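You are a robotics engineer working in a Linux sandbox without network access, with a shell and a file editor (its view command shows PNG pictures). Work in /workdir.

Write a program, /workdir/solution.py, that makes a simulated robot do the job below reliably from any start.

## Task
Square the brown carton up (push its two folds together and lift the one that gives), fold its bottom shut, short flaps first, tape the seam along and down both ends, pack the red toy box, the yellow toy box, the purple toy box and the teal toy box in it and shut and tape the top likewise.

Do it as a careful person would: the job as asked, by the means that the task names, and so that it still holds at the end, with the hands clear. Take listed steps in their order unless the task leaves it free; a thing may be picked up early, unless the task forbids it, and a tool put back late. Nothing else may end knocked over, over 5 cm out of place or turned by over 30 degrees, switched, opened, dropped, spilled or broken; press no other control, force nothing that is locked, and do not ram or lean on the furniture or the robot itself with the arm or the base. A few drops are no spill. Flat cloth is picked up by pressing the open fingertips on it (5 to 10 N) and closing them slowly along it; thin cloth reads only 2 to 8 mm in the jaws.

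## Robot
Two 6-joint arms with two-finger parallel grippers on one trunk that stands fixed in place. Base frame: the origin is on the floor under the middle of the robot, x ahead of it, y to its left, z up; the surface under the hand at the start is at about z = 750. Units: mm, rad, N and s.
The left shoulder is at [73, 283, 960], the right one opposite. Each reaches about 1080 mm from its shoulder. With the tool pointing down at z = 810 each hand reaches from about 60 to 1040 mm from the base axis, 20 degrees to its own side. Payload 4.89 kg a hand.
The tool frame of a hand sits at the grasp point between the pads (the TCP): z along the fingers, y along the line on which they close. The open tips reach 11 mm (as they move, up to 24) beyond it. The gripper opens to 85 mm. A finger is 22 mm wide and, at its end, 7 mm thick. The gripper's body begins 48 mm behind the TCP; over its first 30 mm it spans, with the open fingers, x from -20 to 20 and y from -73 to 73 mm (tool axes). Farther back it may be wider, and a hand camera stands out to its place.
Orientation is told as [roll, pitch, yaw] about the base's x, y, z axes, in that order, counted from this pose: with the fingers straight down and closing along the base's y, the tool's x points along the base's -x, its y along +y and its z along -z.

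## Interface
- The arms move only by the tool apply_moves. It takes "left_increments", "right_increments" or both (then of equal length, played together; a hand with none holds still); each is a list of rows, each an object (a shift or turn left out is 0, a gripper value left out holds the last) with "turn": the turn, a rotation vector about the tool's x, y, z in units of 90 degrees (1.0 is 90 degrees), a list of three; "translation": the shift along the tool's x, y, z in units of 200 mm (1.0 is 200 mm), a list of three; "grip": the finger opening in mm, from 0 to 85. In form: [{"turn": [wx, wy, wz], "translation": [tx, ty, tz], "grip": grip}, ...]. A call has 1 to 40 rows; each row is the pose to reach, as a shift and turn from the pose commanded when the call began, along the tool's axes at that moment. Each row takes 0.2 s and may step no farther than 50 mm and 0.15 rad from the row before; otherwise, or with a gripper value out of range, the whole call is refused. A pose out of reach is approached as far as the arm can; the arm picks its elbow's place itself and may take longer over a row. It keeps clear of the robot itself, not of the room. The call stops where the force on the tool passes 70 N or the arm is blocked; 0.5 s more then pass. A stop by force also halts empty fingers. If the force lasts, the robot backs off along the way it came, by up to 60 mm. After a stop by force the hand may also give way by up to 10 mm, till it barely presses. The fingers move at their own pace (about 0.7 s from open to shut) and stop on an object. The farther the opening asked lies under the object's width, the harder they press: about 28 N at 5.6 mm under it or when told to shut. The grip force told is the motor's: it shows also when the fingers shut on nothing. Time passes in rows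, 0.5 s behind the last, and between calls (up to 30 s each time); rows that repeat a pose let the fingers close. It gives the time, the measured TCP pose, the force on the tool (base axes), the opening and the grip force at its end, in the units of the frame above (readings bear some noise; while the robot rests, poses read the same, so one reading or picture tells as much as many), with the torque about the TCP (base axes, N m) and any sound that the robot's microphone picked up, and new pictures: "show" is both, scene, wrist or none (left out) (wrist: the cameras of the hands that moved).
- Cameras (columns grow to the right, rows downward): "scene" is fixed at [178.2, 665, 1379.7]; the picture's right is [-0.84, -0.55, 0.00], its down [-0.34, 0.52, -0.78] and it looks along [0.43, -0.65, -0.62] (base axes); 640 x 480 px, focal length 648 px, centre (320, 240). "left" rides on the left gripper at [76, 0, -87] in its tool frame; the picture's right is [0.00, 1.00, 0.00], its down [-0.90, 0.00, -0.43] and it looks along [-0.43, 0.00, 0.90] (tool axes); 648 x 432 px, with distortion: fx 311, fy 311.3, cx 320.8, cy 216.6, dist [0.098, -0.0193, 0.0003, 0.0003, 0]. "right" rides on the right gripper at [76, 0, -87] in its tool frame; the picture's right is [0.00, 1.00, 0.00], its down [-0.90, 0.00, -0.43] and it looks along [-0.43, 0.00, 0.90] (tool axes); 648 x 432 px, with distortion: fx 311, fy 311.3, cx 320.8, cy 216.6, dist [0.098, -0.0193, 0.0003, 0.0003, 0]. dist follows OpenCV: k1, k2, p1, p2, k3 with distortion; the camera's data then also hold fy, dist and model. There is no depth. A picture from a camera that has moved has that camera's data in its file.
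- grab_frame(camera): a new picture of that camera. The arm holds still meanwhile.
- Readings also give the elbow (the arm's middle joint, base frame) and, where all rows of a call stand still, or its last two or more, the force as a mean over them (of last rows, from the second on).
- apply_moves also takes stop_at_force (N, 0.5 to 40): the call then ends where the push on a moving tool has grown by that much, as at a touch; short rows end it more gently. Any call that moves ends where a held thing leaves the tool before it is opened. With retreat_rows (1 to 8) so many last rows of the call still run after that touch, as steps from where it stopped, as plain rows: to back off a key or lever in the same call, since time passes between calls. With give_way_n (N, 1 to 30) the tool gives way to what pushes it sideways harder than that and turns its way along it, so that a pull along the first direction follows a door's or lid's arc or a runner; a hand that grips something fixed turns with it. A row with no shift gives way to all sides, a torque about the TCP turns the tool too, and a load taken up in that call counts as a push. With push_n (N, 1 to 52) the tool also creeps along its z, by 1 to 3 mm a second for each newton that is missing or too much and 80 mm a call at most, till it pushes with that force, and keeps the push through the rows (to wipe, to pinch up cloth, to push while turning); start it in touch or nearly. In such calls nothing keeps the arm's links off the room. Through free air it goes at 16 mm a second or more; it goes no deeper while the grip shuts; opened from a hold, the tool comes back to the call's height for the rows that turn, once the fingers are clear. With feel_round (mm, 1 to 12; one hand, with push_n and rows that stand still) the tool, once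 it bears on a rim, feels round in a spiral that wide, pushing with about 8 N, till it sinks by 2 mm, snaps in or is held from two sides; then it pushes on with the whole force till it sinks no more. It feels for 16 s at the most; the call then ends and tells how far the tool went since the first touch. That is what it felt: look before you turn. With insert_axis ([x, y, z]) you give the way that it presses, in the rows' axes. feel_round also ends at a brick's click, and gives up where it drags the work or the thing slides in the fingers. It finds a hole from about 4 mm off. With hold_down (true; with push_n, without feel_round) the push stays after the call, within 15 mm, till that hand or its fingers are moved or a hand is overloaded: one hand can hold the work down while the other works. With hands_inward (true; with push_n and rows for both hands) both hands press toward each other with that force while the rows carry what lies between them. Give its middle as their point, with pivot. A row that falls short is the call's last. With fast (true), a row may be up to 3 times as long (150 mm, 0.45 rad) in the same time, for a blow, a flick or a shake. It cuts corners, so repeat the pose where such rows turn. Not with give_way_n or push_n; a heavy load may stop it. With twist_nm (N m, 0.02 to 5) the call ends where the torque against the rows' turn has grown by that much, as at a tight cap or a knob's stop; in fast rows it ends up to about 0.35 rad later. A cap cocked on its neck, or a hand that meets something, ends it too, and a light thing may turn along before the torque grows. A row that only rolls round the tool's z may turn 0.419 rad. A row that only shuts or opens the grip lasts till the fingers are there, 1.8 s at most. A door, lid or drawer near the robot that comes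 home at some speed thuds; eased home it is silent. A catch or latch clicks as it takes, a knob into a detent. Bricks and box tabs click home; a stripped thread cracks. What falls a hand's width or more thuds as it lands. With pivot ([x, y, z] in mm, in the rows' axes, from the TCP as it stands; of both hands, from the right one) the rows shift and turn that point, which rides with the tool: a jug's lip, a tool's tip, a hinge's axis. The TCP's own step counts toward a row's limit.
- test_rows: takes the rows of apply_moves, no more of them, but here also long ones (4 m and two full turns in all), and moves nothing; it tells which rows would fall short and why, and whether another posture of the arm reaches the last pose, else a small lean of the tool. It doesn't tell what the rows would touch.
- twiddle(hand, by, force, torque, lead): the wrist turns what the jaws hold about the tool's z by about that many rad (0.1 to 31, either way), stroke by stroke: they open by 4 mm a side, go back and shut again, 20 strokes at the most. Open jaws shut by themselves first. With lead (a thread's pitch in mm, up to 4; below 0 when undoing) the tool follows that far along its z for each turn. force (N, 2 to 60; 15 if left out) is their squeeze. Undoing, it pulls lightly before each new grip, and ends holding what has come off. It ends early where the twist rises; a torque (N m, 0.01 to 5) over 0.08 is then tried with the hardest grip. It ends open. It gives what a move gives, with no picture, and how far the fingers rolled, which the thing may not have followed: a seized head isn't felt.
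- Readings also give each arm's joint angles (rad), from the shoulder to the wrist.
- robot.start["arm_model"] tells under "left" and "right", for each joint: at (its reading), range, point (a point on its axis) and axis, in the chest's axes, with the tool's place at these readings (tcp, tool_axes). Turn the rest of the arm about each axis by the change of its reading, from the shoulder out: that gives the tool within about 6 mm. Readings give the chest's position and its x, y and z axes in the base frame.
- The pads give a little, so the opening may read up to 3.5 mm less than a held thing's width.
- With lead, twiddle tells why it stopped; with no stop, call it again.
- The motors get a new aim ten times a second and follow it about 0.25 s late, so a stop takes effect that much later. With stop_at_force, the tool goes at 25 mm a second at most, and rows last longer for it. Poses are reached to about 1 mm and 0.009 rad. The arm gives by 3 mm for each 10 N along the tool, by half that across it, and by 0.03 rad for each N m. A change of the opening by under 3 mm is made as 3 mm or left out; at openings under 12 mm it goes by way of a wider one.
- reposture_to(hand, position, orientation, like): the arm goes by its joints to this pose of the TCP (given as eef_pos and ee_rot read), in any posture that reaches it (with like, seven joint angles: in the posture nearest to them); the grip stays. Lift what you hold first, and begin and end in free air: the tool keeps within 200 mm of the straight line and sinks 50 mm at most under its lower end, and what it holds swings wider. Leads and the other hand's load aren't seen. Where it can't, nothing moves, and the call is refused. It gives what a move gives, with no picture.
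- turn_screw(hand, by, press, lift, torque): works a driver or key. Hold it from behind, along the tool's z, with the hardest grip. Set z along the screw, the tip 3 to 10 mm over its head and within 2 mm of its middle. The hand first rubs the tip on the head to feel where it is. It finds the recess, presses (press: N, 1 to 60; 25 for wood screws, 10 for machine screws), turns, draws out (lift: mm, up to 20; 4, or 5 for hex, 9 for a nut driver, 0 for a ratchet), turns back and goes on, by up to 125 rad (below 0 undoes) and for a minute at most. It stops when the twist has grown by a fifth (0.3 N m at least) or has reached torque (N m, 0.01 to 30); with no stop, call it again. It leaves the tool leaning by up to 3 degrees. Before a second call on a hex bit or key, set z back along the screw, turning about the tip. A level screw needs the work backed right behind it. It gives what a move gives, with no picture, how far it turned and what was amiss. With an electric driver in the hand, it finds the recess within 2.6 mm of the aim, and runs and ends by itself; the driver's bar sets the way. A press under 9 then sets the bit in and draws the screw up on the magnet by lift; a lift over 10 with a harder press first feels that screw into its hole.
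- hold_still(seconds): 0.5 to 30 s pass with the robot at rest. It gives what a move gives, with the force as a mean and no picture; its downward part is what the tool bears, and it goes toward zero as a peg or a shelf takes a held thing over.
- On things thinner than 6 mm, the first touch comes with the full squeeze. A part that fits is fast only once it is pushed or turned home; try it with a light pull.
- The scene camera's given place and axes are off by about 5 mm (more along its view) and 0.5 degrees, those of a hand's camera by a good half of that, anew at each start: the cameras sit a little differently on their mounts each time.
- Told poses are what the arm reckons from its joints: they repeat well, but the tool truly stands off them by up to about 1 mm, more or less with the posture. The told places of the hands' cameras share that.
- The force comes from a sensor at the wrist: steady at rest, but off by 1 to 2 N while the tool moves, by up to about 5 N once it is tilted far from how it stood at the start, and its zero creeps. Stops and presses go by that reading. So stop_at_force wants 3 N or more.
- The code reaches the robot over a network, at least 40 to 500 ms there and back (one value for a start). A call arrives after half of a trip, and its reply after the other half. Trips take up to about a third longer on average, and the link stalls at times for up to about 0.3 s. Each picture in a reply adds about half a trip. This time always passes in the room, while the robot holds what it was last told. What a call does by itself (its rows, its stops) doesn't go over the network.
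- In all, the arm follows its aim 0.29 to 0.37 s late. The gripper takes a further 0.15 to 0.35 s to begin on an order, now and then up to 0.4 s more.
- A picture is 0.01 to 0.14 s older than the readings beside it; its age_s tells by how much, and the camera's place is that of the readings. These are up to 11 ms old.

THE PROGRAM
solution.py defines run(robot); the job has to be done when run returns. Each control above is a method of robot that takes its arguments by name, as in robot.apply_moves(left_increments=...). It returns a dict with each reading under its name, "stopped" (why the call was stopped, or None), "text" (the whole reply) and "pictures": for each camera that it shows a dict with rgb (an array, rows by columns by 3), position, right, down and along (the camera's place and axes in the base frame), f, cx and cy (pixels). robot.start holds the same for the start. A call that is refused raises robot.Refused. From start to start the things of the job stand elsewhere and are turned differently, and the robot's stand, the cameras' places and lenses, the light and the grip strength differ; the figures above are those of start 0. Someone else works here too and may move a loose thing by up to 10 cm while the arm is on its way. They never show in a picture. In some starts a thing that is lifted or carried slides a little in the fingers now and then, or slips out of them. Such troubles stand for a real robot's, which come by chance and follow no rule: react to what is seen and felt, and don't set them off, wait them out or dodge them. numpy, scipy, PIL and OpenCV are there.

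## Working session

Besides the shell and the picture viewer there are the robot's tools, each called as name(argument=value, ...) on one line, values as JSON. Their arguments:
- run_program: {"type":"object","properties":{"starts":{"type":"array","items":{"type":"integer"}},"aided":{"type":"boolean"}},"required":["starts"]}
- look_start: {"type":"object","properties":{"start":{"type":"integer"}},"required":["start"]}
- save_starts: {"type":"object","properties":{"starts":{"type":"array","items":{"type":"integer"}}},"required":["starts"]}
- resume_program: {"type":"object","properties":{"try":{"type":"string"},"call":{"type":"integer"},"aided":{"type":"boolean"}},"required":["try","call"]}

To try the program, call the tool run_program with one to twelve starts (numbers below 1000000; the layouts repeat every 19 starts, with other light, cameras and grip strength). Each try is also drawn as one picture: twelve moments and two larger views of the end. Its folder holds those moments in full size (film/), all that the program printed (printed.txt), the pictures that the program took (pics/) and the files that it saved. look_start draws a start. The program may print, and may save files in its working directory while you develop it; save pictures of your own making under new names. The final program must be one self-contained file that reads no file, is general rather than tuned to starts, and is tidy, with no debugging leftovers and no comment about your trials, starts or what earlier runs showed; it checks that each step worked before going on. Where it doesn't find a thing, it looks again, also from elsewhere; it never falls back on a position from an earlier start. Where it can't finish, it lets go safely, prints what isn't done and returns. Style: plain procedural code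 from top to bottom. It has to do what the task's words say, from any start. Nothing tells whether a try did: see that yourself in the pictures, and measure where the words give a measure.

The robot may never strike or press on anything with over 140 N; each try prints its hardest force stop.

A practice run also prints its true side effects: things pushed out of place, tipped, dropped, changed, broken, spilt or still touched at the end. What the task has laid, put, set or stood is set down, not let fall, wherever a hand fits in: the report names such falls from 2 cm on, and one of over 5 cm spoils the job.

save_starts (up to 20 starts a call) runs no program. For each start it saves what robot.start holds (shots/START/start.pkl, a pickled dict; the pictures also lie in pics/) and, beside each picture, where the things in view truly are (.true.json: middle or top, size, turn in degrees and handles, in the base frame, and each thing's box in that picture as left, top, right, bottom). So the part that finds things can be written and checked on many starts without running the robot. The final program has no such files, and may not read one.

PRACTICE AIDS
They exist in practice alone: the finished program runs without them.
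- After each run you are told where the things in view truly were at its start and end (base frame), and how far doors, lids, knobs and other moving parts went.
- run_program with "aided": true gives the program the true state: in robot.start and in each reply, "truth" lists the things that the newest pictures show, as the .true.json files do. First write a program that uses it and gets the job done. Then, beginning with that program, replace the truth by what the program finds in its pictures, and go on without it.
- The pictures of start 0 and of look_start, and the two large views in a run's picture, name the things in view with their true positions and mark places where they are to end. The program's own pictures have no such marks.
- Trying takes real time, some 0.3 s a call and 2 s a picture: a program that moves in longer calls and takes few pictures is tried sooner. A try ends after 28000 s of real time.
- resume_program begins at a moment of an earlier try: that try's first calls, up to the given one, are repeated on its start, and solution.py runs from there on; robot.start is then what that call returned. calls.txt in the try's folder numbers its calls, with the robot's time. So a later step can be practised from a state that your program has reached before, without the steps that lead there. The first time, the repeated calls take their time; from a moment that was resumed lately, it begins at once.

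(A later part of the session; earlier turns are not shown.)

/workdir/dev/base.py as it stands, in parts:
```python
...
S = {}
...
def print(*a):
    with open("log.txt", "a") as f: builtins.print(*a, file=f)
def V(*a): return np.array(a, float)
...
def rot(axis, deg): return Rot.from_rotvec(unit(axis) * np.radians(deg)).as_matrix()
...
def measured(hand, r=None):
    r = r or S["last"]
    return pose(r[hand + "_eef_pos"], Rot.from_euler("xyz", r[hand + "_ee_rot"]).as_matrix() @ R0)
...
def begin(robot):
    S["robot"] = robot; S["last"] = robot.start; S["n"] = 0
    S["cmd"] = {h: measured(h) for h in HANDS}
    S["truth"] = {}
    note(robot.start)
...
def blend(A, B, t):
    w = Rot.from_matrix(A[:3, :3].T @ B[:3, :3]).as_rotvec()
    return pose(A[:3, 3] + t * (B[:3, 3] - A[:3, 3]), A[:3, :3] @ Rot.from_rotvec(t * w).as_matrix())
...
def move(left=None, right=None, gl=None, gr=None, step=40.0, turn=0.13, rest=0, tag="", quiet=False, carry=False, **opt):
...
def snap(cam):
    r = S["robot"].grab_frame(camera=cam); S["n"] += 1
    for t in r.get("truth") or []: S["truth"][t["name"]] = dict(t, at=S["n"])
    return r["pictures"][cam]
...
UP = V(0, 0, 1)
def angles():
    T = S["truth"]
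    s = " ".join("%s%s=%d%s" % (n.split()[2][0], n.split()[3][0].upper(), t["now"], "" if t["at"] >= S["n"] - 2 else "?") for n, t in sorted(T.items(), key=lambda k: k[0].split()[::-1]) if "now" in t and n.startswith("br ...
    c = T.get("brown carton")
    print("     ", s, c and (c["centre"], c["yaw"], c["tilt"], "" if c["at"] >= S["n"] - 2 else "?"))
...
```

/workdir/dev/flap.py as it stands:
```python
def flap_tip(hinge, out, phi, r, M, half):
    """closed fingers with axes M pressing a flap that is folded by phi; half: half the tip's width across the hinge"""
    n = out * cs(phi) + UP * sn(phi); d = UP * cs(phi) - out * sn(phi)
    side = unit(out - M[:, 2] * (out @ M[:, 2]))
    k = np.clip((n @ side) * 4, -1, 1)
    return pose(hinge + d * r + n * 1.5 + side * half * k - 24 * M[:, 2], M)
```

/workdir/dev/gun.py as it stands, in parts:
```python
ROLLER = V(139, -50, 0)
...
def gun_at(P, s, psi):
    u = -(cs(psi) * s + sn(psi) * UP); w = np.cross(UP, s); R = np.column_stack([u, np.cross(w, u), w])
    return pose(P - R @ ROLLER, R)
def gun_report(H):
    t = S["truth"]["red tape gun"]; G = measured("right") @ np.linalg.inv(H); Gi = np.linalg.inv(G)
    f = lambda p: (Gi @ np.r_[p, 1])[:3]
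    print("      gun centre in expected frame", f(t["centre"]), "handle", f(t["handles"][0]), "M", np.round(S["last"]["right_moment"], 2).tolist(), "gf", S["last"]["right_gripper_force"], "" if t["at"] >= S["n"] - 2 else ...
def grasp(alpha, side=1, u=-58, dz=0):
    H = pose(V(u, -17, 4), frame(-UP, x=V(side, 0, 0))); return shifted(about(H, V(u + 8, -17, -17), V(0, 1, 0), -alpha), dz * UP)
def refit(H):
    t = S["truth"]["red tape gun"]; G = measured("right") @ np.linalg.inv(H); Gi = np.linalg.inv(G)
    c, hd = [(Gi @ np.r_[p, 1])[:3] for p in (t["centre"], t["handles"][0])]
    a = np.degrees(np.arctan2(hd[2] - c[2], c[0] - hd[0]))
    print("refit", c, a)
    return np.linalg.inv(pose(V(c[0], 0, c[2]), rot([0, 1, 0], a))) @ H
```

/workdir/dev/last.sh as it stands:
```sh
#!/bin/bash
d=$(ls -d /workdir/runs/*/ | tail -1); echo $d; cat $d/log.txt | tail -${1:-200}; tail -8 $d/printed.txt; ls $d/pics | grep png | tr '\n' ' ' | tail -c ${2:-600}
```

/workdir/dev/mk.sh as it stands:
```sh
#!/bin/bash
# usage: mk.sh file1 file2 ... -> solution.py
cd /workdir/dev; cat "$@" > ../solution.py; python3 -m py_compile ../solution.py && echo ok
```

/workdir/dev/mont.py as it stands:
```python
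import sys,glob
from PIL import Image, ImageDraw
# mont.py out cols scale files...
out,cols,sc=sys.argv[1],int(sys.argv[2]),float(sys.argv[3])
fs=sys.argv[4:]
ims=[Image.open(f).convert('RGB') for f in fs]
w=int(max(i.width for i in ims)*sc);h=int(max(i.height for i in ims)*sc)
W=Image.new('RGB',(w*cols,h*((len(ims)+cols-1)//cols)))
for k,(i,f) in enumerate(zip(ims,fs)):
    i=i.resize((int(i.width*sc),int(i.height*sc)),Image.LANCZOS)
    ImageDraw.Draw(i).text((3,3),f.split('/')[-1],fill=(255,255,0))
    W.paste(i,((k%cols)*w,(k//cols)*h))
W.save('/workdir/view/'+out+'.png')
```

resume_program(try="022_start1", call=44, aided=true)

```text
start 1: the program ran to its end; ended at 206 s after 15 calls; force stops 0; side effects: toy carton back bottom is still touched; toy carton front bottom is still touched; picture: runs/024_start1/film.png
truly, at the start (base frame, mm): brown carton middle [487.0, -160.0, 752.0], turned -90.0 degrees; red toy box middle [440.0, 224.0, 770.0], turned -95.0 degrees; brown carton inside top [442.0, -160.0, 828.0], turned -90.0 degrees; yellow toy box middle [604.0, 19.0, 770.0], turned 106.0 degrees; purple toy box middle [596.0, 206.0, 770.0], turned 90.0 degrees; teal toy box middle [382.0, 90.0, 770.0], turned 116.0 degrees; leaflet middle [821.0, -235.0, 883.0], turned -90.0 degrees; brown carton back top flap middle [576.0, -310.0, 761.0], turned to 0.0 degrees (shut 90.0, open 0.0); brown carton back wall middle [487.0, -310.0, 761.0], turned to 178.0 degrees (shut 90.0, open 0.0); brown carton front top flap middle [576.0, -160.0, 752.0], turned to 0.0 degrees (shut 90.0, open 0.0); brown carton left top flap middle [572.0, -125.0, 758.0], turned to 0.0 degrees (shut 90.0, open 0.0); brown carton back bottom flap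 middle [398.0, -310.0, 761.0], turned to 0.0 degrees (shut 90.0, open 0.0); brown carton left wall middle [487.0, -125.0, 758.0], turned to 2.0 degrees (shut 90.0, open 0.0); red tape gun middle [516.0, -571.0, 779.0], turned 10.0 degrees; brown carton front bottom flap middle [398.0, -160.0, 752.0], turned to 0.0 degrees (shut 90.0, open 0.0); brown carton left bottom flap middle [402.0, -125.0, 758.0], turned to 0.0 degrees (shut 90.0, open 0.0)
truly, at the end (base frame, mm): brown carton middle [411.0, -194.0, 876.0], turned -92.0 degrees; red toy box middle [450.0, 196.0, 770.0], turned -97.0 degrees; brown carton inside top [487.0, -197.0, 921.0], turned -92.0 degrees; yellow toy box middle [604.0, 19.0, 770.0], turned 106.0 degrees; purple toy box middle [596.0, 206.0, 770.0], turned 90.0 degrees; teal toy box middle [382.0, 90.0, 770.0], turned 116.0 degrees; brown carton left bottom flap middle [489.0, -125.0, 924.0], turned to 89.2 degrees (shut 90.0, open 0.0); brown carton front bottom flap middle [448.0, -196.0, 934.0], turned to 79.0 degrees (shut 90.0, open 0.0); brown carton back bottom flap middle [527.0, -202.0, 934.0], turned to 79.5 degrees (shut 90.0, open 0.0); brown carton left wall middle [491.0, -87.0, 876.0], turned to 88.8 degrees (shut 90.0, open 0.0); brown carton back wall middle [564.0, -203.0, 876.0], turned to 91.2 degrees (shut 90.0, open 0.0); brown carton right bottom flap middle [485.0, -272.0, 924.0], turned to 89.2 degrees (shut 90.0, open 0.0); brown carton left top flap middle [491.0, -87.0, 791.0], turned to -0.0 degrees (shut 90.0, open 0.0); brown carton front top flap middle [411.0, -195.0, 788.0], turned to 0.4 degrees (shut 90.0, open 0.0); brown carton right wall middle [483.0, -310.0, 876.0], turned to 88.8 degrees (shut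 90.0, open 0.0); brown carton back top flap middle [564.0, -203.0, 788.0], turned to 0.7 degrees (shut 90.0, open 0.0)
truly, parts that move: brown carton back top flap turns from 90 (shut) to 0 (open) degrees: 0 at the start, 0 to 0.8 on the way, 0.7 at the end; brown carton back wall turns from 90 (shut) to 0 (open) degrees: 178 at the start, 90.6 to 178 on the way, 91.2 at the end; brown carton front top flap turns from 90 (shut) to 0 (open) degrees: 0 at the start, 0 to 0.6 on the way, 0.4 at the end; brown carton left top flap turns from 90 (shut) to 0 (open) degrees: 0 at the start, 0 to 0 on the way, -0 at the end; brown carton back bottom flap turns from 90 (shut) to 0 (open) degrees: 0 at the start, 0 to 88.1 on the way, 79.5 at the end; brown carton left wall turns from 90 (shut) to 0 (open) degrees: 2 at the start, 2 to 89.4 on the way, 88.8 at the end; brown carton front bottom flap turns from 90 (shut) to 0 (open) degrees: 0 at the start, 0 to 88.9 on the way, 79 at the end; brown carton left bottom flap turns from 90 (shut) to 0 (open) degrees: 0 at the start, 0 to 149.6 on the way, 89.2 at the end
```

```bash
/workdir/dev/last.sh 60 100 | cut -c1-200; cd /workdir; d=$(ls -d runs/*/ | tail -1); python3 dev/mont.py m1 2 0.8 $(ls $d/pics/*scene.png | tail -1) $(ls $d/pics/*right.png | tail -2) $(ls $d/pics/*left.png | tail -1)
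```

```text
/workdir/runs/024_start1/
#1 t=159.1  | L 485,-68,1070 e0.5/0.0 F-0.1,-0.7,-0.2 w0.0 | R 489,-331,1070 e1.0/0.2 F-0.2,-1.0,-0.5 w0.0
#2 t=163.0 beside | L 388,-192,1002 e1.4/0.5 F0.5,-0.9,0.6 w0.0 | R 584,-206,1003 e0.6/0.3 F-1.0,-1.1,-0.1 w0.0
#3 t=165.5 to 20 | L 412,-193,1000 e3.1/0.4 F-7.2,-1.4,1.7 w0.0 | R 560,-206,1001 e1.8/0.7 F6.9,0.4,0.5 w0.0
      bB=15 fB=16 lB=84 rB=84 bT=0 fT=0 lT=0 rT=0 bW=91 lW=88 rW=88 ([410.0, -196.0, 876.0], -91.0, 90, '')
#4 t=168.6 to 45 | L 432,-194,991 e3.3/0.5 F-5.4,-4.0,5.2 w0.0 | R 540,-205,991 e2.5/0.7 F4.7,2.5,4.8 w0.0
      bB=40 fB=39 lB=86 rB=86 bT=0 fT=0 lT=0 rT=0? bW=90 lW=89 rW=89 ([410.0, -196.0, 876.0], -92.0, 90, '')
#5 t=171.6 to 70 | L 447,-193,973 e2.4/0.4 F-1.1,-2.3,6.5 w0.0 | R 527,-205,972 e1.9/0.5 F0.0,1.4,6.2 w0.0
      bB=65 fB=64 lB=88 rB=88 bT=0 fT=0 lT=0 rT=0? bW=91 lW=89 rW=89 ([410.0, -195.0, 876.0], -92.0, 90, '')
#6 t=174.8 to 92 | L 462,-193,952 e1.5/0.2 F-2.6,-1.0,4.9 w0.0 | R 512,-206,953 e2.4/0.4 F1.9,-1.1,4.3 w0.0
      bB=88 fB=88 lB=89 rB=89 bT=0 fT=0 lT=0 rT=0? bW=91 lW=88 rW=89 ([410.0, -195.0, 876.0], -92.0, 90, '')
#7 t=178.5 back | L 423,-192,1066 e1.2/0.1 F0.2,-1.0,-0.1 w0.0 | R 550,-206,1067 e0.9/0.2 F-0.5,-0.9,-0.4 w0.0
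      bB=47 fB=47 lB=87 rB=87 bT=0 fT=0 lT=0 rT=0? bW=91 lW=88 rW=88 ([410.0, -195.0, 876.0], -92.0, 90, '')
    brown carton inside {'top': [487.0, -197.0, 921.0], 'size': [208.0, 138.0], 'yaw': -92.0}
    brown carton left bottom flap {'centre': [489.0, -125.0, 925.0], 'axis': [1.0, -0.06, 0.0], 'pivot': [491.0, -87.0, 923.0], 'now': 87.6}
    brown carton right bottom flap {'centre': [485.0, -272.0, 925.0], 'axis': [-1.0, 0.06, 0.0], 'pivot': [483.0, -311.0, 923.0], 'now': 87.6}
    brown carton back bottom flap {'centre': [536.0, -202.0, 953.0], 'axis': [-0.04, -1.0, 0.0], 'pivot': [564.0, -203.0, 927.0], 'now': 47.1}
    brown carton front bottom flap {'centre': [438.0, -196.0, 953.0], 'axis': [0.04, 1.0, 0.0], 'pivot': [410.0, -195.0, 927.0], 'now': 47.3}
#8 t=184.3 over | L 487,-134,1022 e0.8/0.3 F-0.2,-1.3,0.1 w85.1 | R 451,-600,927 e1.0/0.4 F-0.9,0.8,0.7 w50.5
#9 t=187.6 straddle | L 488,-135,954 e3.4/0.3 F-0.2,-2.0,9.5 w86.6
      bB=70 fB=68 lB=88 rB=88 bT=0 fT=0 lT=0 rT=0? bW=91 lW=88 rW=88 ([411.0, -195.0, 876.0], -92.0, 90, '')
#10 t=190.0 straddle | L 487,-135,944 e5.2/0.3 F0.7,-3.9,13.2 w88.2
      bB=84 fB=83 lB=89 rB=89 bT=0 fT=0 lT=0 rT=0? bW=91 lW=88 rW=88 ([411.0, -195.0, 876.0], -92.0, 90, '')
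#11 t=193.0 down | R 452,-600,777 e1.2/0.2 F-0.7,0.0,0.5 w50.5
#12 t=195.7 shut | R 452,-600,777 e0.8/0.4 F-0.8,0.7,0.3 w22.0
      gun centre in expected frame [-0.2  0.6  0.1] handle [-93.7 -17.4   0.6] M [-0.09, -0.16, -0.1] gf 24.6 
#13 t=198.6 lift | R 451,-600,807 e0.8/0.3 F-1.2,0.4,-3.6 w22.0
      gun centre in expected frame [ 1.1  0.5 -3.7] handle [-92.2 -16.9   3.7] M [-0.22, 0.24, -0.12] gf 24.6 
#14 t=202.2 lift | R 451,-600,977 e1.0/0.4 F-1.0,0.5,-4.3 w22.0
      gun centre in expected frame [ 0.7  0.5 -3.7] handle [-92.6 -16.8   3.7] M [-0.23, 0.2, -0.12] gf 25.0 
#15 t=205.4 turned | R 461,-538,1024 e0.0/0.0 F-0.4,0.7,0.2 w0.0 STOP: stopped in row 9 (right hand): the held thing left the tool; the commanded pose is now the measured one TXT: heard: thud
      gun centre in expected frame [-38.  -47.4 -70. ] handle [-125.9  -11.4  -64.4] M [-0.11, -0.08, -0.12] gf 19.2 
g 084_scene.png 086_right.png 086_scene.png 087_right.png 087_scene.png 088_right.png 088_scene.png 
```

View /workdir/view/m1.png

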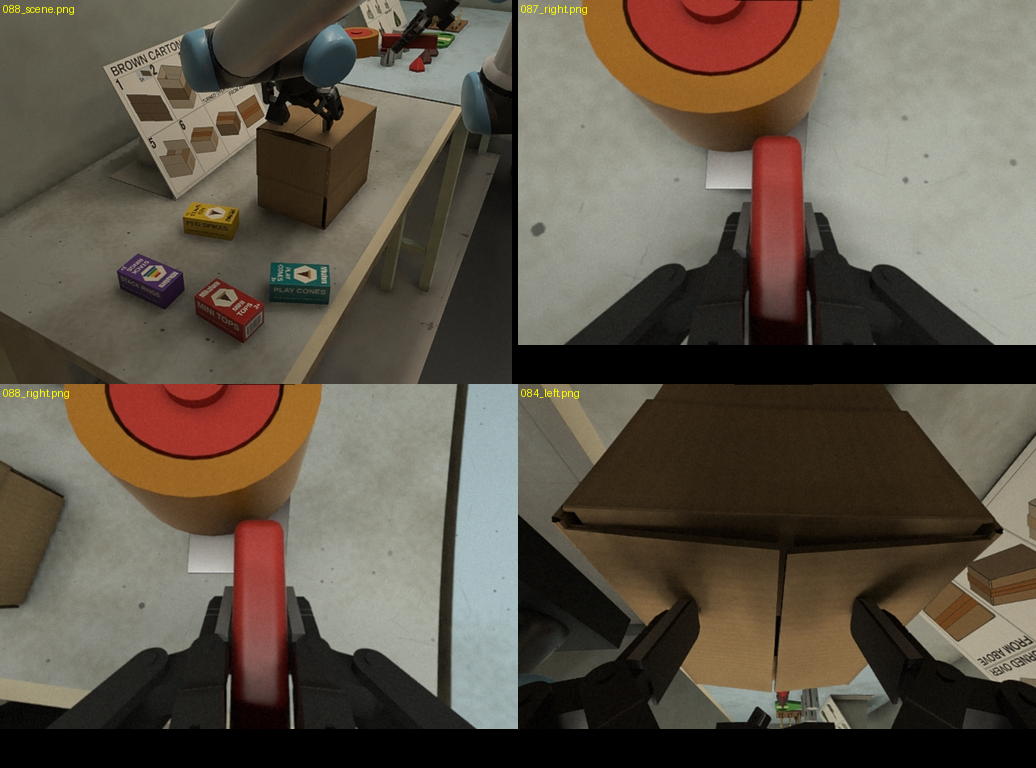

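```bash
cd /workdir/runs/024_start1; cat pics/088_right.json | head -c 700; echo; tail -5 calls.txt; ls film pics | tail -22 | tr '\n' ' '; python3 ../../dev/mont.py m1 3 0.6 $(ls film/*.png | tail -3); cat printed.txt | tail
```

```text
{"position": [463.2, -598.4, 1091.7], "right": [0.1709, -0.9853, 0.0027], "down": [-0.9707, -0.1688, -0.171], "along": [0.169, 0.0266, -0.9853], "f": 311.0, "cx": 320.8, "cy": 216.6, "fy": 311.3, "dist": [0.098, -0.0193, 0.0003, 0.0003, 0], "model": "radial", "age_s": 0.042}
55 193.0 s apply_moves
56 195.7 s apply_moves
57 198.6 s apply_moves
58 202.2 s apply_moves
59 205.4 s apply_moves
082_scene.json 082_scene.png 083_left.json 083_left.png 083_scene.json 083_scene.png 084_left.json 084_left.png 084_scene.json 084_scene.png 086_right.json 086_right.png 086_scene.json 086_scene.png 087_right.json 087_right.png 087_scene.json 087_scene.png 088_right.json 088_right.png 088_scene.json 088_scene.png 
```

View /workdir/runs/024_start1/film.png

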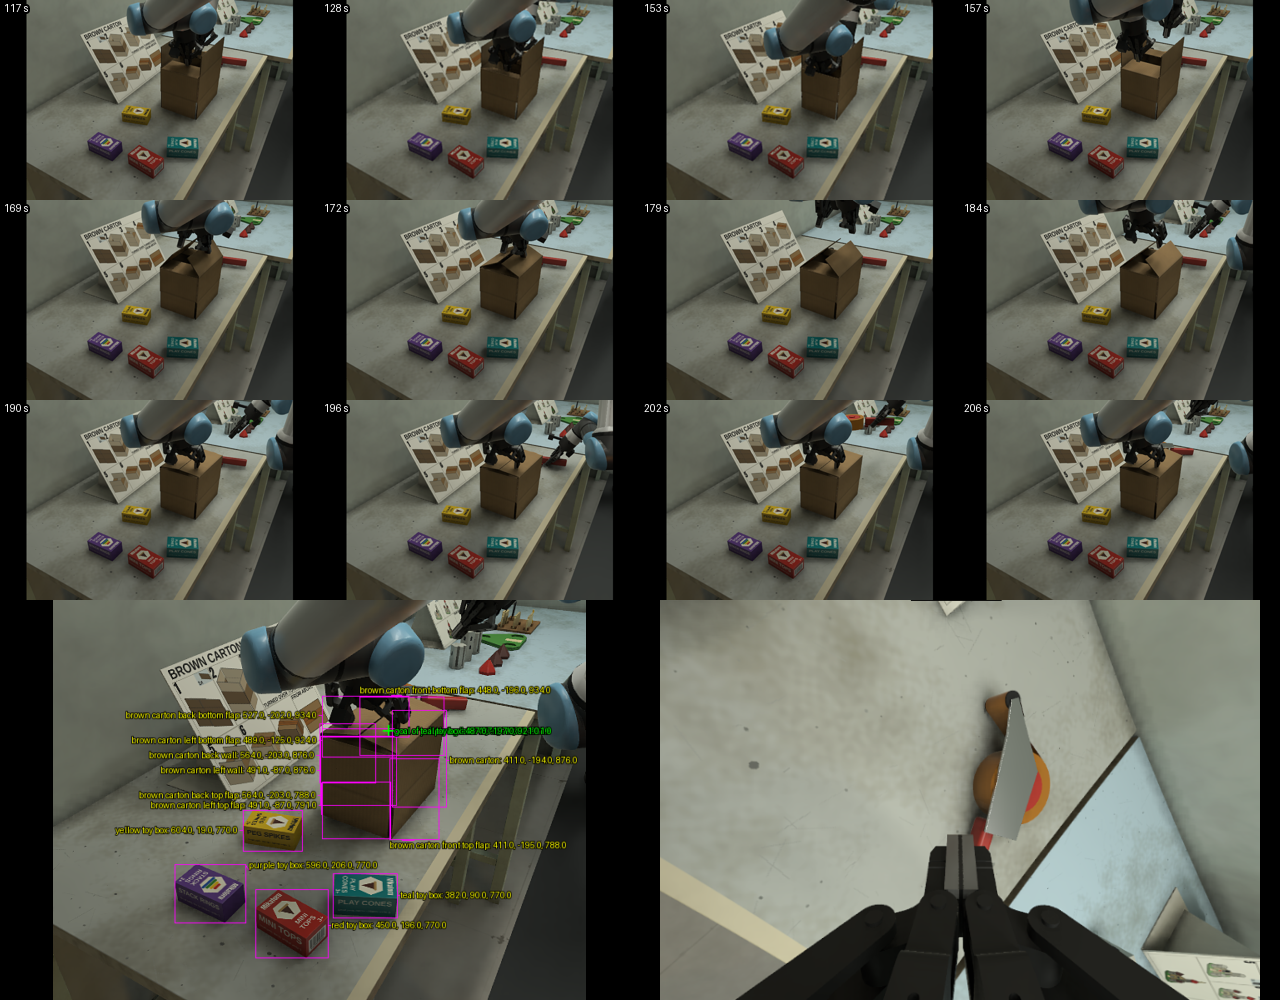

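```bash
cd /workdir/dev; cat > e17.py <<'EOF'
def run(robot):
    begin(robot)
    e = rot(UP, -92) @ V(1, 0, 0); h = np.cross(UP, e); C = V(487, -199, 876); s = -e
    H = grasp(35, dz=3); H = refit(H)
    A = S["cmd"]["right"]; B = gun_at(C - s * 160 + UP * 60, s, 85) @ H
    for t in np.linspace(0, 1, 11)[1:]:
        r = move(right=blend(A, B, t), step=25, turn=0.1, rest=1, tag="turn", show="wrist", carry=True); gun_report(H)
        if r["stopped"]: break
EOF
./mk.sh base.py sq.py flip.py flap.py gun.py e17.py
```

```text
ok
```

resume_program(try="024_start1", call=58, aided=true)

```text
start 1: the program ran to its end; ended at 224 s after 10 calls; force stops 0; side effects: toy carton back bottom is still touched; toy carton front bottom is still touched; carton gun is still touched; picture: runs/025_start1/film.png
truly, at the start (base frame, mm): brown carton middle [487.0, -160.0, 752.0], turned -90.0 degrees; red toy box middle [440.0, 224.0, 770.0], turned -95.0 degrees; brown carton inside top [442.0, -160.0, 828.0], turned -90.0 degrees; yellow toy box middle [604.0, 19.0, 770.0], turned 106.0 degrees; purple toy box middle [596.0, 206.0, 770.0], turned 90.0 degrees; teal toy box middle [382.0, 90.0, 770.0], turned 116.0 degrees; leaflet middle [821.0, -235.0, 883.0], turned -90.0 degrees; brown carton back top flap middle [576.0, -310.0, 761.0], turned to 0.0 degrees (shut 90.0, open 0.0); brown carton back wall middle [487.0, -310.0, 761.0], turned to 178.0 degrees (shut 90.0, open 0.0); brown carton front top flap middle [576.0, -160.0, 752.0], turned to 0.0 degrees (shut 90.0, open 0.0); brown carton left top flap middle [572.0, -125.0, 758.0], turned to 0.0 degrees (shut 90.0, open 0.0); brown carton back bottom flap middle [398.0, -310.0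, 761.0], turned to 0.0 degrees (shut 90.0, open 0.0); brown carton left wall middle [487.0, -125.0, 758.0], turned to 2.0 degrees (shut 90.0, open 0.0); red tape gun middle [516.0, -571.0, 779.0], turned 10.0 degrees; brown carton front bottom flap middle [398.0, -160.0, 752.0], turned to 0.0 degrees (shut 90.0, open 0.0); brown carton left bottom flap middle [402.0, -125.0, 758.0], turned to 0.0 degrees (shut 90.0, open 0.0)
truly, at the end (base frame, mm): brown carton middle [410.0, -194.0, 876.0], turned -92.0 degrees; red toy box middle [450.0, 196.0, 770.0], turned -97.0 degrees; brown carton inside top [487.0, -197.0, 921.0], turned -92.0 degrees; yellow toy box middle [604.0, 19.0, 770.0], turned 106.0 degrees; purple toy box middle [596.0, 206.0, 770.0], turned 90.0 degrees; teal toy box middle [382.0, 90.0, 770.0], turned 116.0 degrees; brown carton left bottom flap middle [489.0, -125.0, 923.0], turned to 89.5 degrees (shut 90.0, open 0.0); brown carton front bottom flap middle [448.0, -196.0, 930.0], turned to 86.2 degrees (shut 90.0, open 0.0); brown carton back bottom flap middle [526.0, -201.0, 929.0], turned to 87.4 degrees (shut 90.0, open 0.0); brown carton left wall middle [491.0, -87.0, 876.0], turned to 88.8 degrees (shut 90.0, open 0.0); red tape gun middle [483.0, -398.0, 1078.0], turned -80.0 degrees; brown carton back wall middle [564.0, -203.0, 876.0], turned to 91.2 degrees (shut 90.0, open 0.0); brown carton right bottom flap middle [485.0, -272.0, 923.0], turned to 89.6 degrees (shut 90.0, open 0.0); brown carton left top flap middle [491.0, -87.0, 791.0], turned to -0.0 degrees (shut 90.0, open 0.0); brown carton front top flap middle [411.0, -194.0, 788.0], turned to 0.5 degrees (shut 90.0, open 0.0); brown carton back top flap middle [563.0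, -203.0, 788.0], turned to 0.6 degrees (shut 90.0, open 0.0)
truly, parts that move: brown carton back top flap turns from 90 (shut) to 0 (open) degrees: 0 at the start, 0 to 0.8 on the way, 0.6 at the end; brown carton back wall turns from 90 (shut) to 0 (open) degrees: 178 at the start, 90.6 to 178 on the way, 91.2 at the end; brown carton front top flap turns from 90 (shut) to 0 (open) degrees: 0 at the start, 0 to 0.6 on the way, 0.5 at the end; brown carton left top flap turns from 90 (shut) to 0 (open) degrees: 0 at the start, 0 to 0 on the way, -0 at the end; brown carton back bottom flap turns from 90 (shut) to 0 (open) degrees: 0 at the start, 0 to 90.3 on the way, 87.4 at the end; brown carton left wall turns from 90 (shut) to 0 (open) degrees: 2 at the start, 2 to 89.4 on the way, 88.8 at the end; brown carton front bottom flap turns from 90 (shut) to 0 (open) degrees: 0 at the start, 0 to 88.9 on the way, 86.2 at the end; brown carton left bottom flap turns from 90 (shut) to 0 (open) degrees: 0 at the start, 0 to 90 on the way, 89.5 at the end
```

```bash
/workdir/dev/last.sh 60 100 | cut -c1-200
```

```text
/workdir/runs/025_start1/
refit [ 0.4  0.5 -3.7] 4.566506257903843
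#1 t=204.4 turn | R 454,-578,994 e0.4/0.1 F-0.5,0.2,-3.9 w22.0
      gun centre in expected frame [0.4 0.4 0.2] handle [-92.6 -17.5  -0.2] M [-0.27, 0.23, -0.07] gf 24.8 
#2 t=206.4 turn | R 458,-555,1010 e0.6/0.3 F-0.3,0.1,-3.5 w22.0
      gun centre in expected frame [ 0.5 -0.1  0. ] handle [-93.  -17.8   0.1] M [-0.31, 0.23, -0.05] gf 24.7 
#3 t=208.4 turn | R 461,-532,1028 e0.3/0.1 F-0.3,0.3,-3.3 w22.0
      gun centre in expected frame [ 0.3  0.1 -4.1] handle [-92.9 -17.3  -0.2] M [-0.34, 0.19, -0.08] gf 24.4 
#4 t=210.4 turn | R 464,-510,1045 e0.9/0.3 F-0.6,0.4,-3.9 w22.0
      gun centre in expected frame [-0.1  0.7 -3.8] handle [-93.  -16.7  -0.1] M [-0.35, 0.04, -0.08] gf 24.8 
#5 t=212.8 turn | R 468,-487,1061 e0.6/0.1 F-0.4,1.0,-3.4 w22.0
      gun centre in expected frame [ 0.1  0.6 -3.8] handle [-93.3 -17.5  -0.4] M [-0.4, 0.06, -0.14] gf 25.0 
#6 t=215.0 turn | R 471,-465,1078 e1.0/0.1 F-0.6,0.3,-3.3 w22.0
      gun centre in expected frame [ 0.6  0.6 -4.6] handle [-93.5 -17.4  -0. ] M [-0.26, 0.0, -0.09] gf 24.6 
#7 t=217.1 turn | R 475,-442,1100 e4.6/1.7 F0.4,-1.5,5.3 w22.0
      gun centre in expected frame [ 0.5 -0.6 -3.3] handle [-93.4 -16.7  -0.4] M [0.6, -0.65, -0.35] gf 24.4 
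#8 t=219.1 turn | R 477,-419,1119 e7.0/2.7 F0.7,-2.5,11.5 w23.6
      gun centre in expected frame [ 0.2 -3.5 -2.8] handle [-93.6 -15.9  -1. ] M [0.9, -0.96, -0.47] gf 24.6 
#9 t=221.3 turn | R 481,-396,1129 e0.7/0.3 F-0.8,0.7,-3.9 w22.0
      gun centre in expected frame [ 0.8  0.9 -2.8] handle [-92.8 -16.8  -0.6] M [-0.11, -0.13, -0.14] gf 24.9 
#10 t=223.3 turn | R 484,-374,1146 e0.4/0.5 F-0.6,0.6,-3.7 w22.0
      gun centre in expected frame [ 0.5  0.5 -2.8] handle [-93.2 -17.   -0.7] M [0.04, -0.07, -0.12] gf 25.1 
g 098_right.png 099_right.png 101_right.png 102_right.png 103_right.png 104_right.png 105_right.png 
```

```bash
cd /workdir/dev; cat > e18.py <<'EOF'
def run(robot):
    begin(robot)
    e = rot(UP, -92) @ V(1, 0, 0); h = np.cross(UP, e); C = V(487, -198.5, 929); s = -e
    snap("right"); H = refit(grasp(35, dz=3))
    at = lambda a, z, psi: gun_at(C + s * a + UP * z, s, psi) @ H
    def go(ws, tag, **k):
        r = move(right=[at(*w) for w in ws], tag=tag, carry=True, **dict(dict(step=6, turn=0.06, rest=2), **k))
        P = (measured("right") @ np.linalg.inv(H) @ np.r_[ROLLER, 1])[:3] - C
        print("      roller s %.1f t %.1f z %.1f" % (P @ s, P @ h, P[2]), "mean", r.get("right_mean force"), "M", r["right_moment"], "L", r["left_contact_force"]); return P
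    go([(-140, -55, 85)], "beside", step=20)
    P = go([(-115, -55, 85)], "touch", stop_at_force=3, step=3, rest=0)
    a = P @ s
    go([(a + 7, -55, 85)], "press", rest=5, show="both")
    go([(a + 7, -35, 85)], "up"); go([(a + 7, -15, 85)], "up"); go([(a + 7, 0, 85)], "up")
    go([(a + 9, 8, 85), (a + 16, 11, 85), (-100, 10, 80)], "corner", show="both")
    go([(-70, 10, 75)], "along"); snap("left")
    go([(-20, 10, 75)], "along", show="both"); snap("left"); angles()
EOF
./mk.sh base.py sq.py flip.py flap.py gun.py e18.py
```

```text
ok
```

resume_program(try="025_start1", call=68, aided=true)

```text
start 1: the program ran to its end; ended at 246 s after 12 calls; force stops 0; side effects: toy carton front bottom is still touched; carton gun is still touched; picture: runs/026_start1/film.png
truly, at the start (base frame, mm): brown carton middle [487.0, -160.0, 752.0], turned -90.0 degrees; red toy box middle [440.0, 224.0, 770.0], turned -95.0 degrees; brown carton inside top [442.0, -160.0, 828.0], turned -90.0 degrees; yellow toy box middle [604.0, 19.0, 770.0], turned 106.0 degrees; purple toy box middle [596.0, 206.0, 770.0], turned 90.0 degrees; teal toy box middle [382.0, 90.0, 770.0], turned 116.0 degrees; leaflet middle [821.0, -235.0, 883.0], turned -90.0 degrees; brown carton back top flap middle [576.0, -310.0, 761.0], turned to 0.0 degrees (shut 90.0, open 0.0); brown carton back wall middle [487.0, -310.0, 761.0], turned to 178.0 degrees (shut 90.0, open 0.0); brown carton front top flap middle [576.0, -160.0, 752.0], turned to 0.0 degrees (shut 90.0, open 0.0); brown carton left top flap middle [572.0, -125.0, 758.0], turned to 0.0 degrees (shut 90.0, open 0.0); brown carton back bottom flap middle [398.0, -310.0, 761.0], turned to 0.0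 degrees (shut 90.0, open 0.0); brown carton left wall middle [487.0, -125.0, 758.0], turned to 2.0 degrees (shut 90.0, open 0.0); red tape gun middle [516.0, -571.0, 779.0], turned 10.0 degrees; brown carton front bottom flap middle [398.0, -160.0, 752.0], turned to 0.0 degrees (shut 90.0, open 0.0); brown carton left bottom flap middle [402.0, -125.0, 758.0], turned to 0.0 degrees (shut 90.0, open 0.0)
truly, at the end (base frame, mm): brown carton middle [405.0, -189.0, 876.0], turned -95.0 degrees; red toy box middle [450.0, 196.0, 770.0], turned -97.0 degrees; brown carton inside top [482.0, -195.0, 921.0], turned -95.0 degrees; yellow toy box middle [604.0, 19.0, 770.0], turned 106.0 degrees; purple toy box middle [596.0, 206.0, 770.0], turned 90.0 degrees; teal toy box middle [382.0, 90.0, 770.0], turned 116.0 degrees; brown carton left bottom flap middle [490.0, -120.0, 923.0], turned to 89.6 degrees (shut 90.0, open 0.0); brown carton back bottom flap middle [521.0, -194.0, 928.0], turned to 88.4 degrees (shut 90.0, open 0.0); brown carton front bottom flap middle [443.0, -192.0, 929.0], turned to 87.4 degrees (shut 90.0, open 0.0); brown carton left wall middle [492.0, -82.0, 876.0], turned to 91.7 degrees (shut 90.0, open 0.0); red tape gun middle [479.0, -278.0, 1093.0], turned -109.0 degrees; brown carton back wall middle [559.0, -198.0, 876.0], turned to 88.3 degrees (shut 90.0, open 0.0); brown carton right bottom flap middle [474.0, -267.0, 923.0], turned to 89.6 degrees (shut 90.0, open 0.0); brown carton left top flap middle [492.0, -82.0, 792.0], turned to -0.0 degrees (shut 90.0, open 0.0); brown carton back top flap middle [558.0, -198.0, 788.0], turned to 0.9 degrees (shut 90.0, open 0.0); brown carton right wall middle [472.0, -305.0, 876.0], turned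 to 91.7 degrees (shut 90.0, open 0.0)
truly, parts that move: brown carton back top flap turns from 90 (shut) to 0 (open) degrees: 0 at the start, 0 to 0.9 on the way, 0.9 at the end; brown carton back wall turns from 90 (shut) to 0 (open) degrees: 178 at the start, 88.3 to 178 on the way, 88.3 at the end; brown carton front top flap turns from 90 (shut) to 0 (open) degrees: 0 at the start, 0 to 1 on the way, 0.8 at the end; brown carton left top flap turns from 90 (shut) to 0 (open) degrees: 0 at the start, 0 to 0 on the way, -0 at the end; brown carton back bottom flap turns from 90 (shut) to 0 (open) degrees: 0 at the start, 0 to 90.3 on the way, 88.4 at the end; brown carton left wall turns from 90 (shut) to 0 (open) degrees: 2 at the start, 2 to 91.7 on the way, 91.7 at the end; brown carton front bottom flap turns from 90 (shut) to 0 (open) degrees: 0 at the start, 0 to 87.4 on the way, 87.4 at the end; brown carton left bottom flap turns from 90 (shut) to 0 (open) degrees: 0 at the start, 0 to 90 on the way, 89.6 at the end
```

```bash
/workdir/dev/last.sh 60 100 | cut -c1-200; cd /workdir; d=$(ls -d runs/*/ | tail -1); python3 dev/mont.py m1 2 0.9 $(ls $d/pics/*scene.png | tail -2) $(ls $d/pics/*left.png | tail -2)
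```

```text
/workdir/runs/026_start1/
refit [ 0.3  0.7 -4.4] 4.549372923248459
#2 t=225.5 beside | R 483,-353,1084 e0.6/0.2 F-0.7,1.0,-3.8 w22.0
      roller s -139.9 t -1.1 z -54.9 mean [-0.55, 0.94, -3.88] M [0.0, -0.11, -0.15] L [-0.3, -1.9, 9.9]
#3 t=228.2 touch | R 485,-334,1084 e0.0/0.0 F-0.8,0.3,-4.1 w22.0 STOP: stopped in row 9 (right hand): touch
      roller s -123.4 t 0.0 z -55.4 mean None M [-0.11, -0.14, -0.15] L [-0.6, -0.6, 7.9]
#4 t=230.3 press | R 484,-331,1084 e1.2/1.0 F-0.5,-4.1,-3.8 w22.0
      roller s -121.0 t 0.0 z -55.0 mean [-0.73, -4.05, -3.82] M [-1.02, -0.14, -0.19] L [-0.6, 0.8, 8.2]
#5 t=232.7 up | R 484,-332,1104 e2.0/0.7 F-0.9,-3.5,-4.6 w22.4 TXT: heard: rip
      roller s -120.8 t -0.0 z -35.3 mean [-0.8, -3.52, -4.51] M [-0.91, -0.12, -0.19] L [-0.6, 1.0, 8.2]
#6 t=234.8 up | R 485,-332,1124 e1.9/0.7 F-0.6,-3.2,-4.2 w22.4 TXT: heard: rip
      roller s -120.8 t -0.2 z -15.3 mean [-0.79, -3.0, -4.26] M [-0.92, -0.08, -0.21] L [-0.6, 1.1, 8.6]
#7 t=236.7 up | R 484,-332,1140 e2.4/0.5 F-1.0,-2.9,-3.4 w22.4
      roller s -120.2 t 0.3 z 0.9 mean [-1.05, -3.0, -3.27] M [-0.72, -0.14, -0.17] L [-0.4, 0.6, 8.4]
#8 t=239.8 corner | R 486,-298,1150 e2.6/1.6 F-0.2,-5.4,-3.1 w22.8
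      roller s -108.2 t 0.6 z 10.2 mean [-0.39, -5.59, -3.11] M [-1.28, -0.04, -0.15] L [-0.5, 2.9, 9.2]
#9 t=243.2 along | R 487,-248,1151 e3.1/0.5 F-1.3,-2.1,0.8 w27.7
      roller s -73.2 t -0.8 z 12.9 mean [-0.93, -4.44, -1.26] M [-0.73, -0.07, -0.08] L [-0.2, 0.2, 2.9]
#11 t=245.0 along | R 488,-243,1155 e0.0/0.0 F-1.3,0.9,-1.1 w22.0 STOP: stopped in row 1 (left hand): the held thing left the tool; the commanded pose is now the measured one
      roller s -65.7 t -0.3 z 16.2 mean None M [-0.05, -0.13, -0.14] L [0.2, -0.6, 1.7]
      bB=88 fB=87 lB=89 rB=89 bT=0 fT=0? lT=0 bW=88 lW=91 rW=91 ([405.0, -189.0, 876.0], -95.0, 90, '')
png 112_scene.png 116_right.png 116_scene.png 118_left.png 119_right.png 119_scene.png 120_left.png 
```

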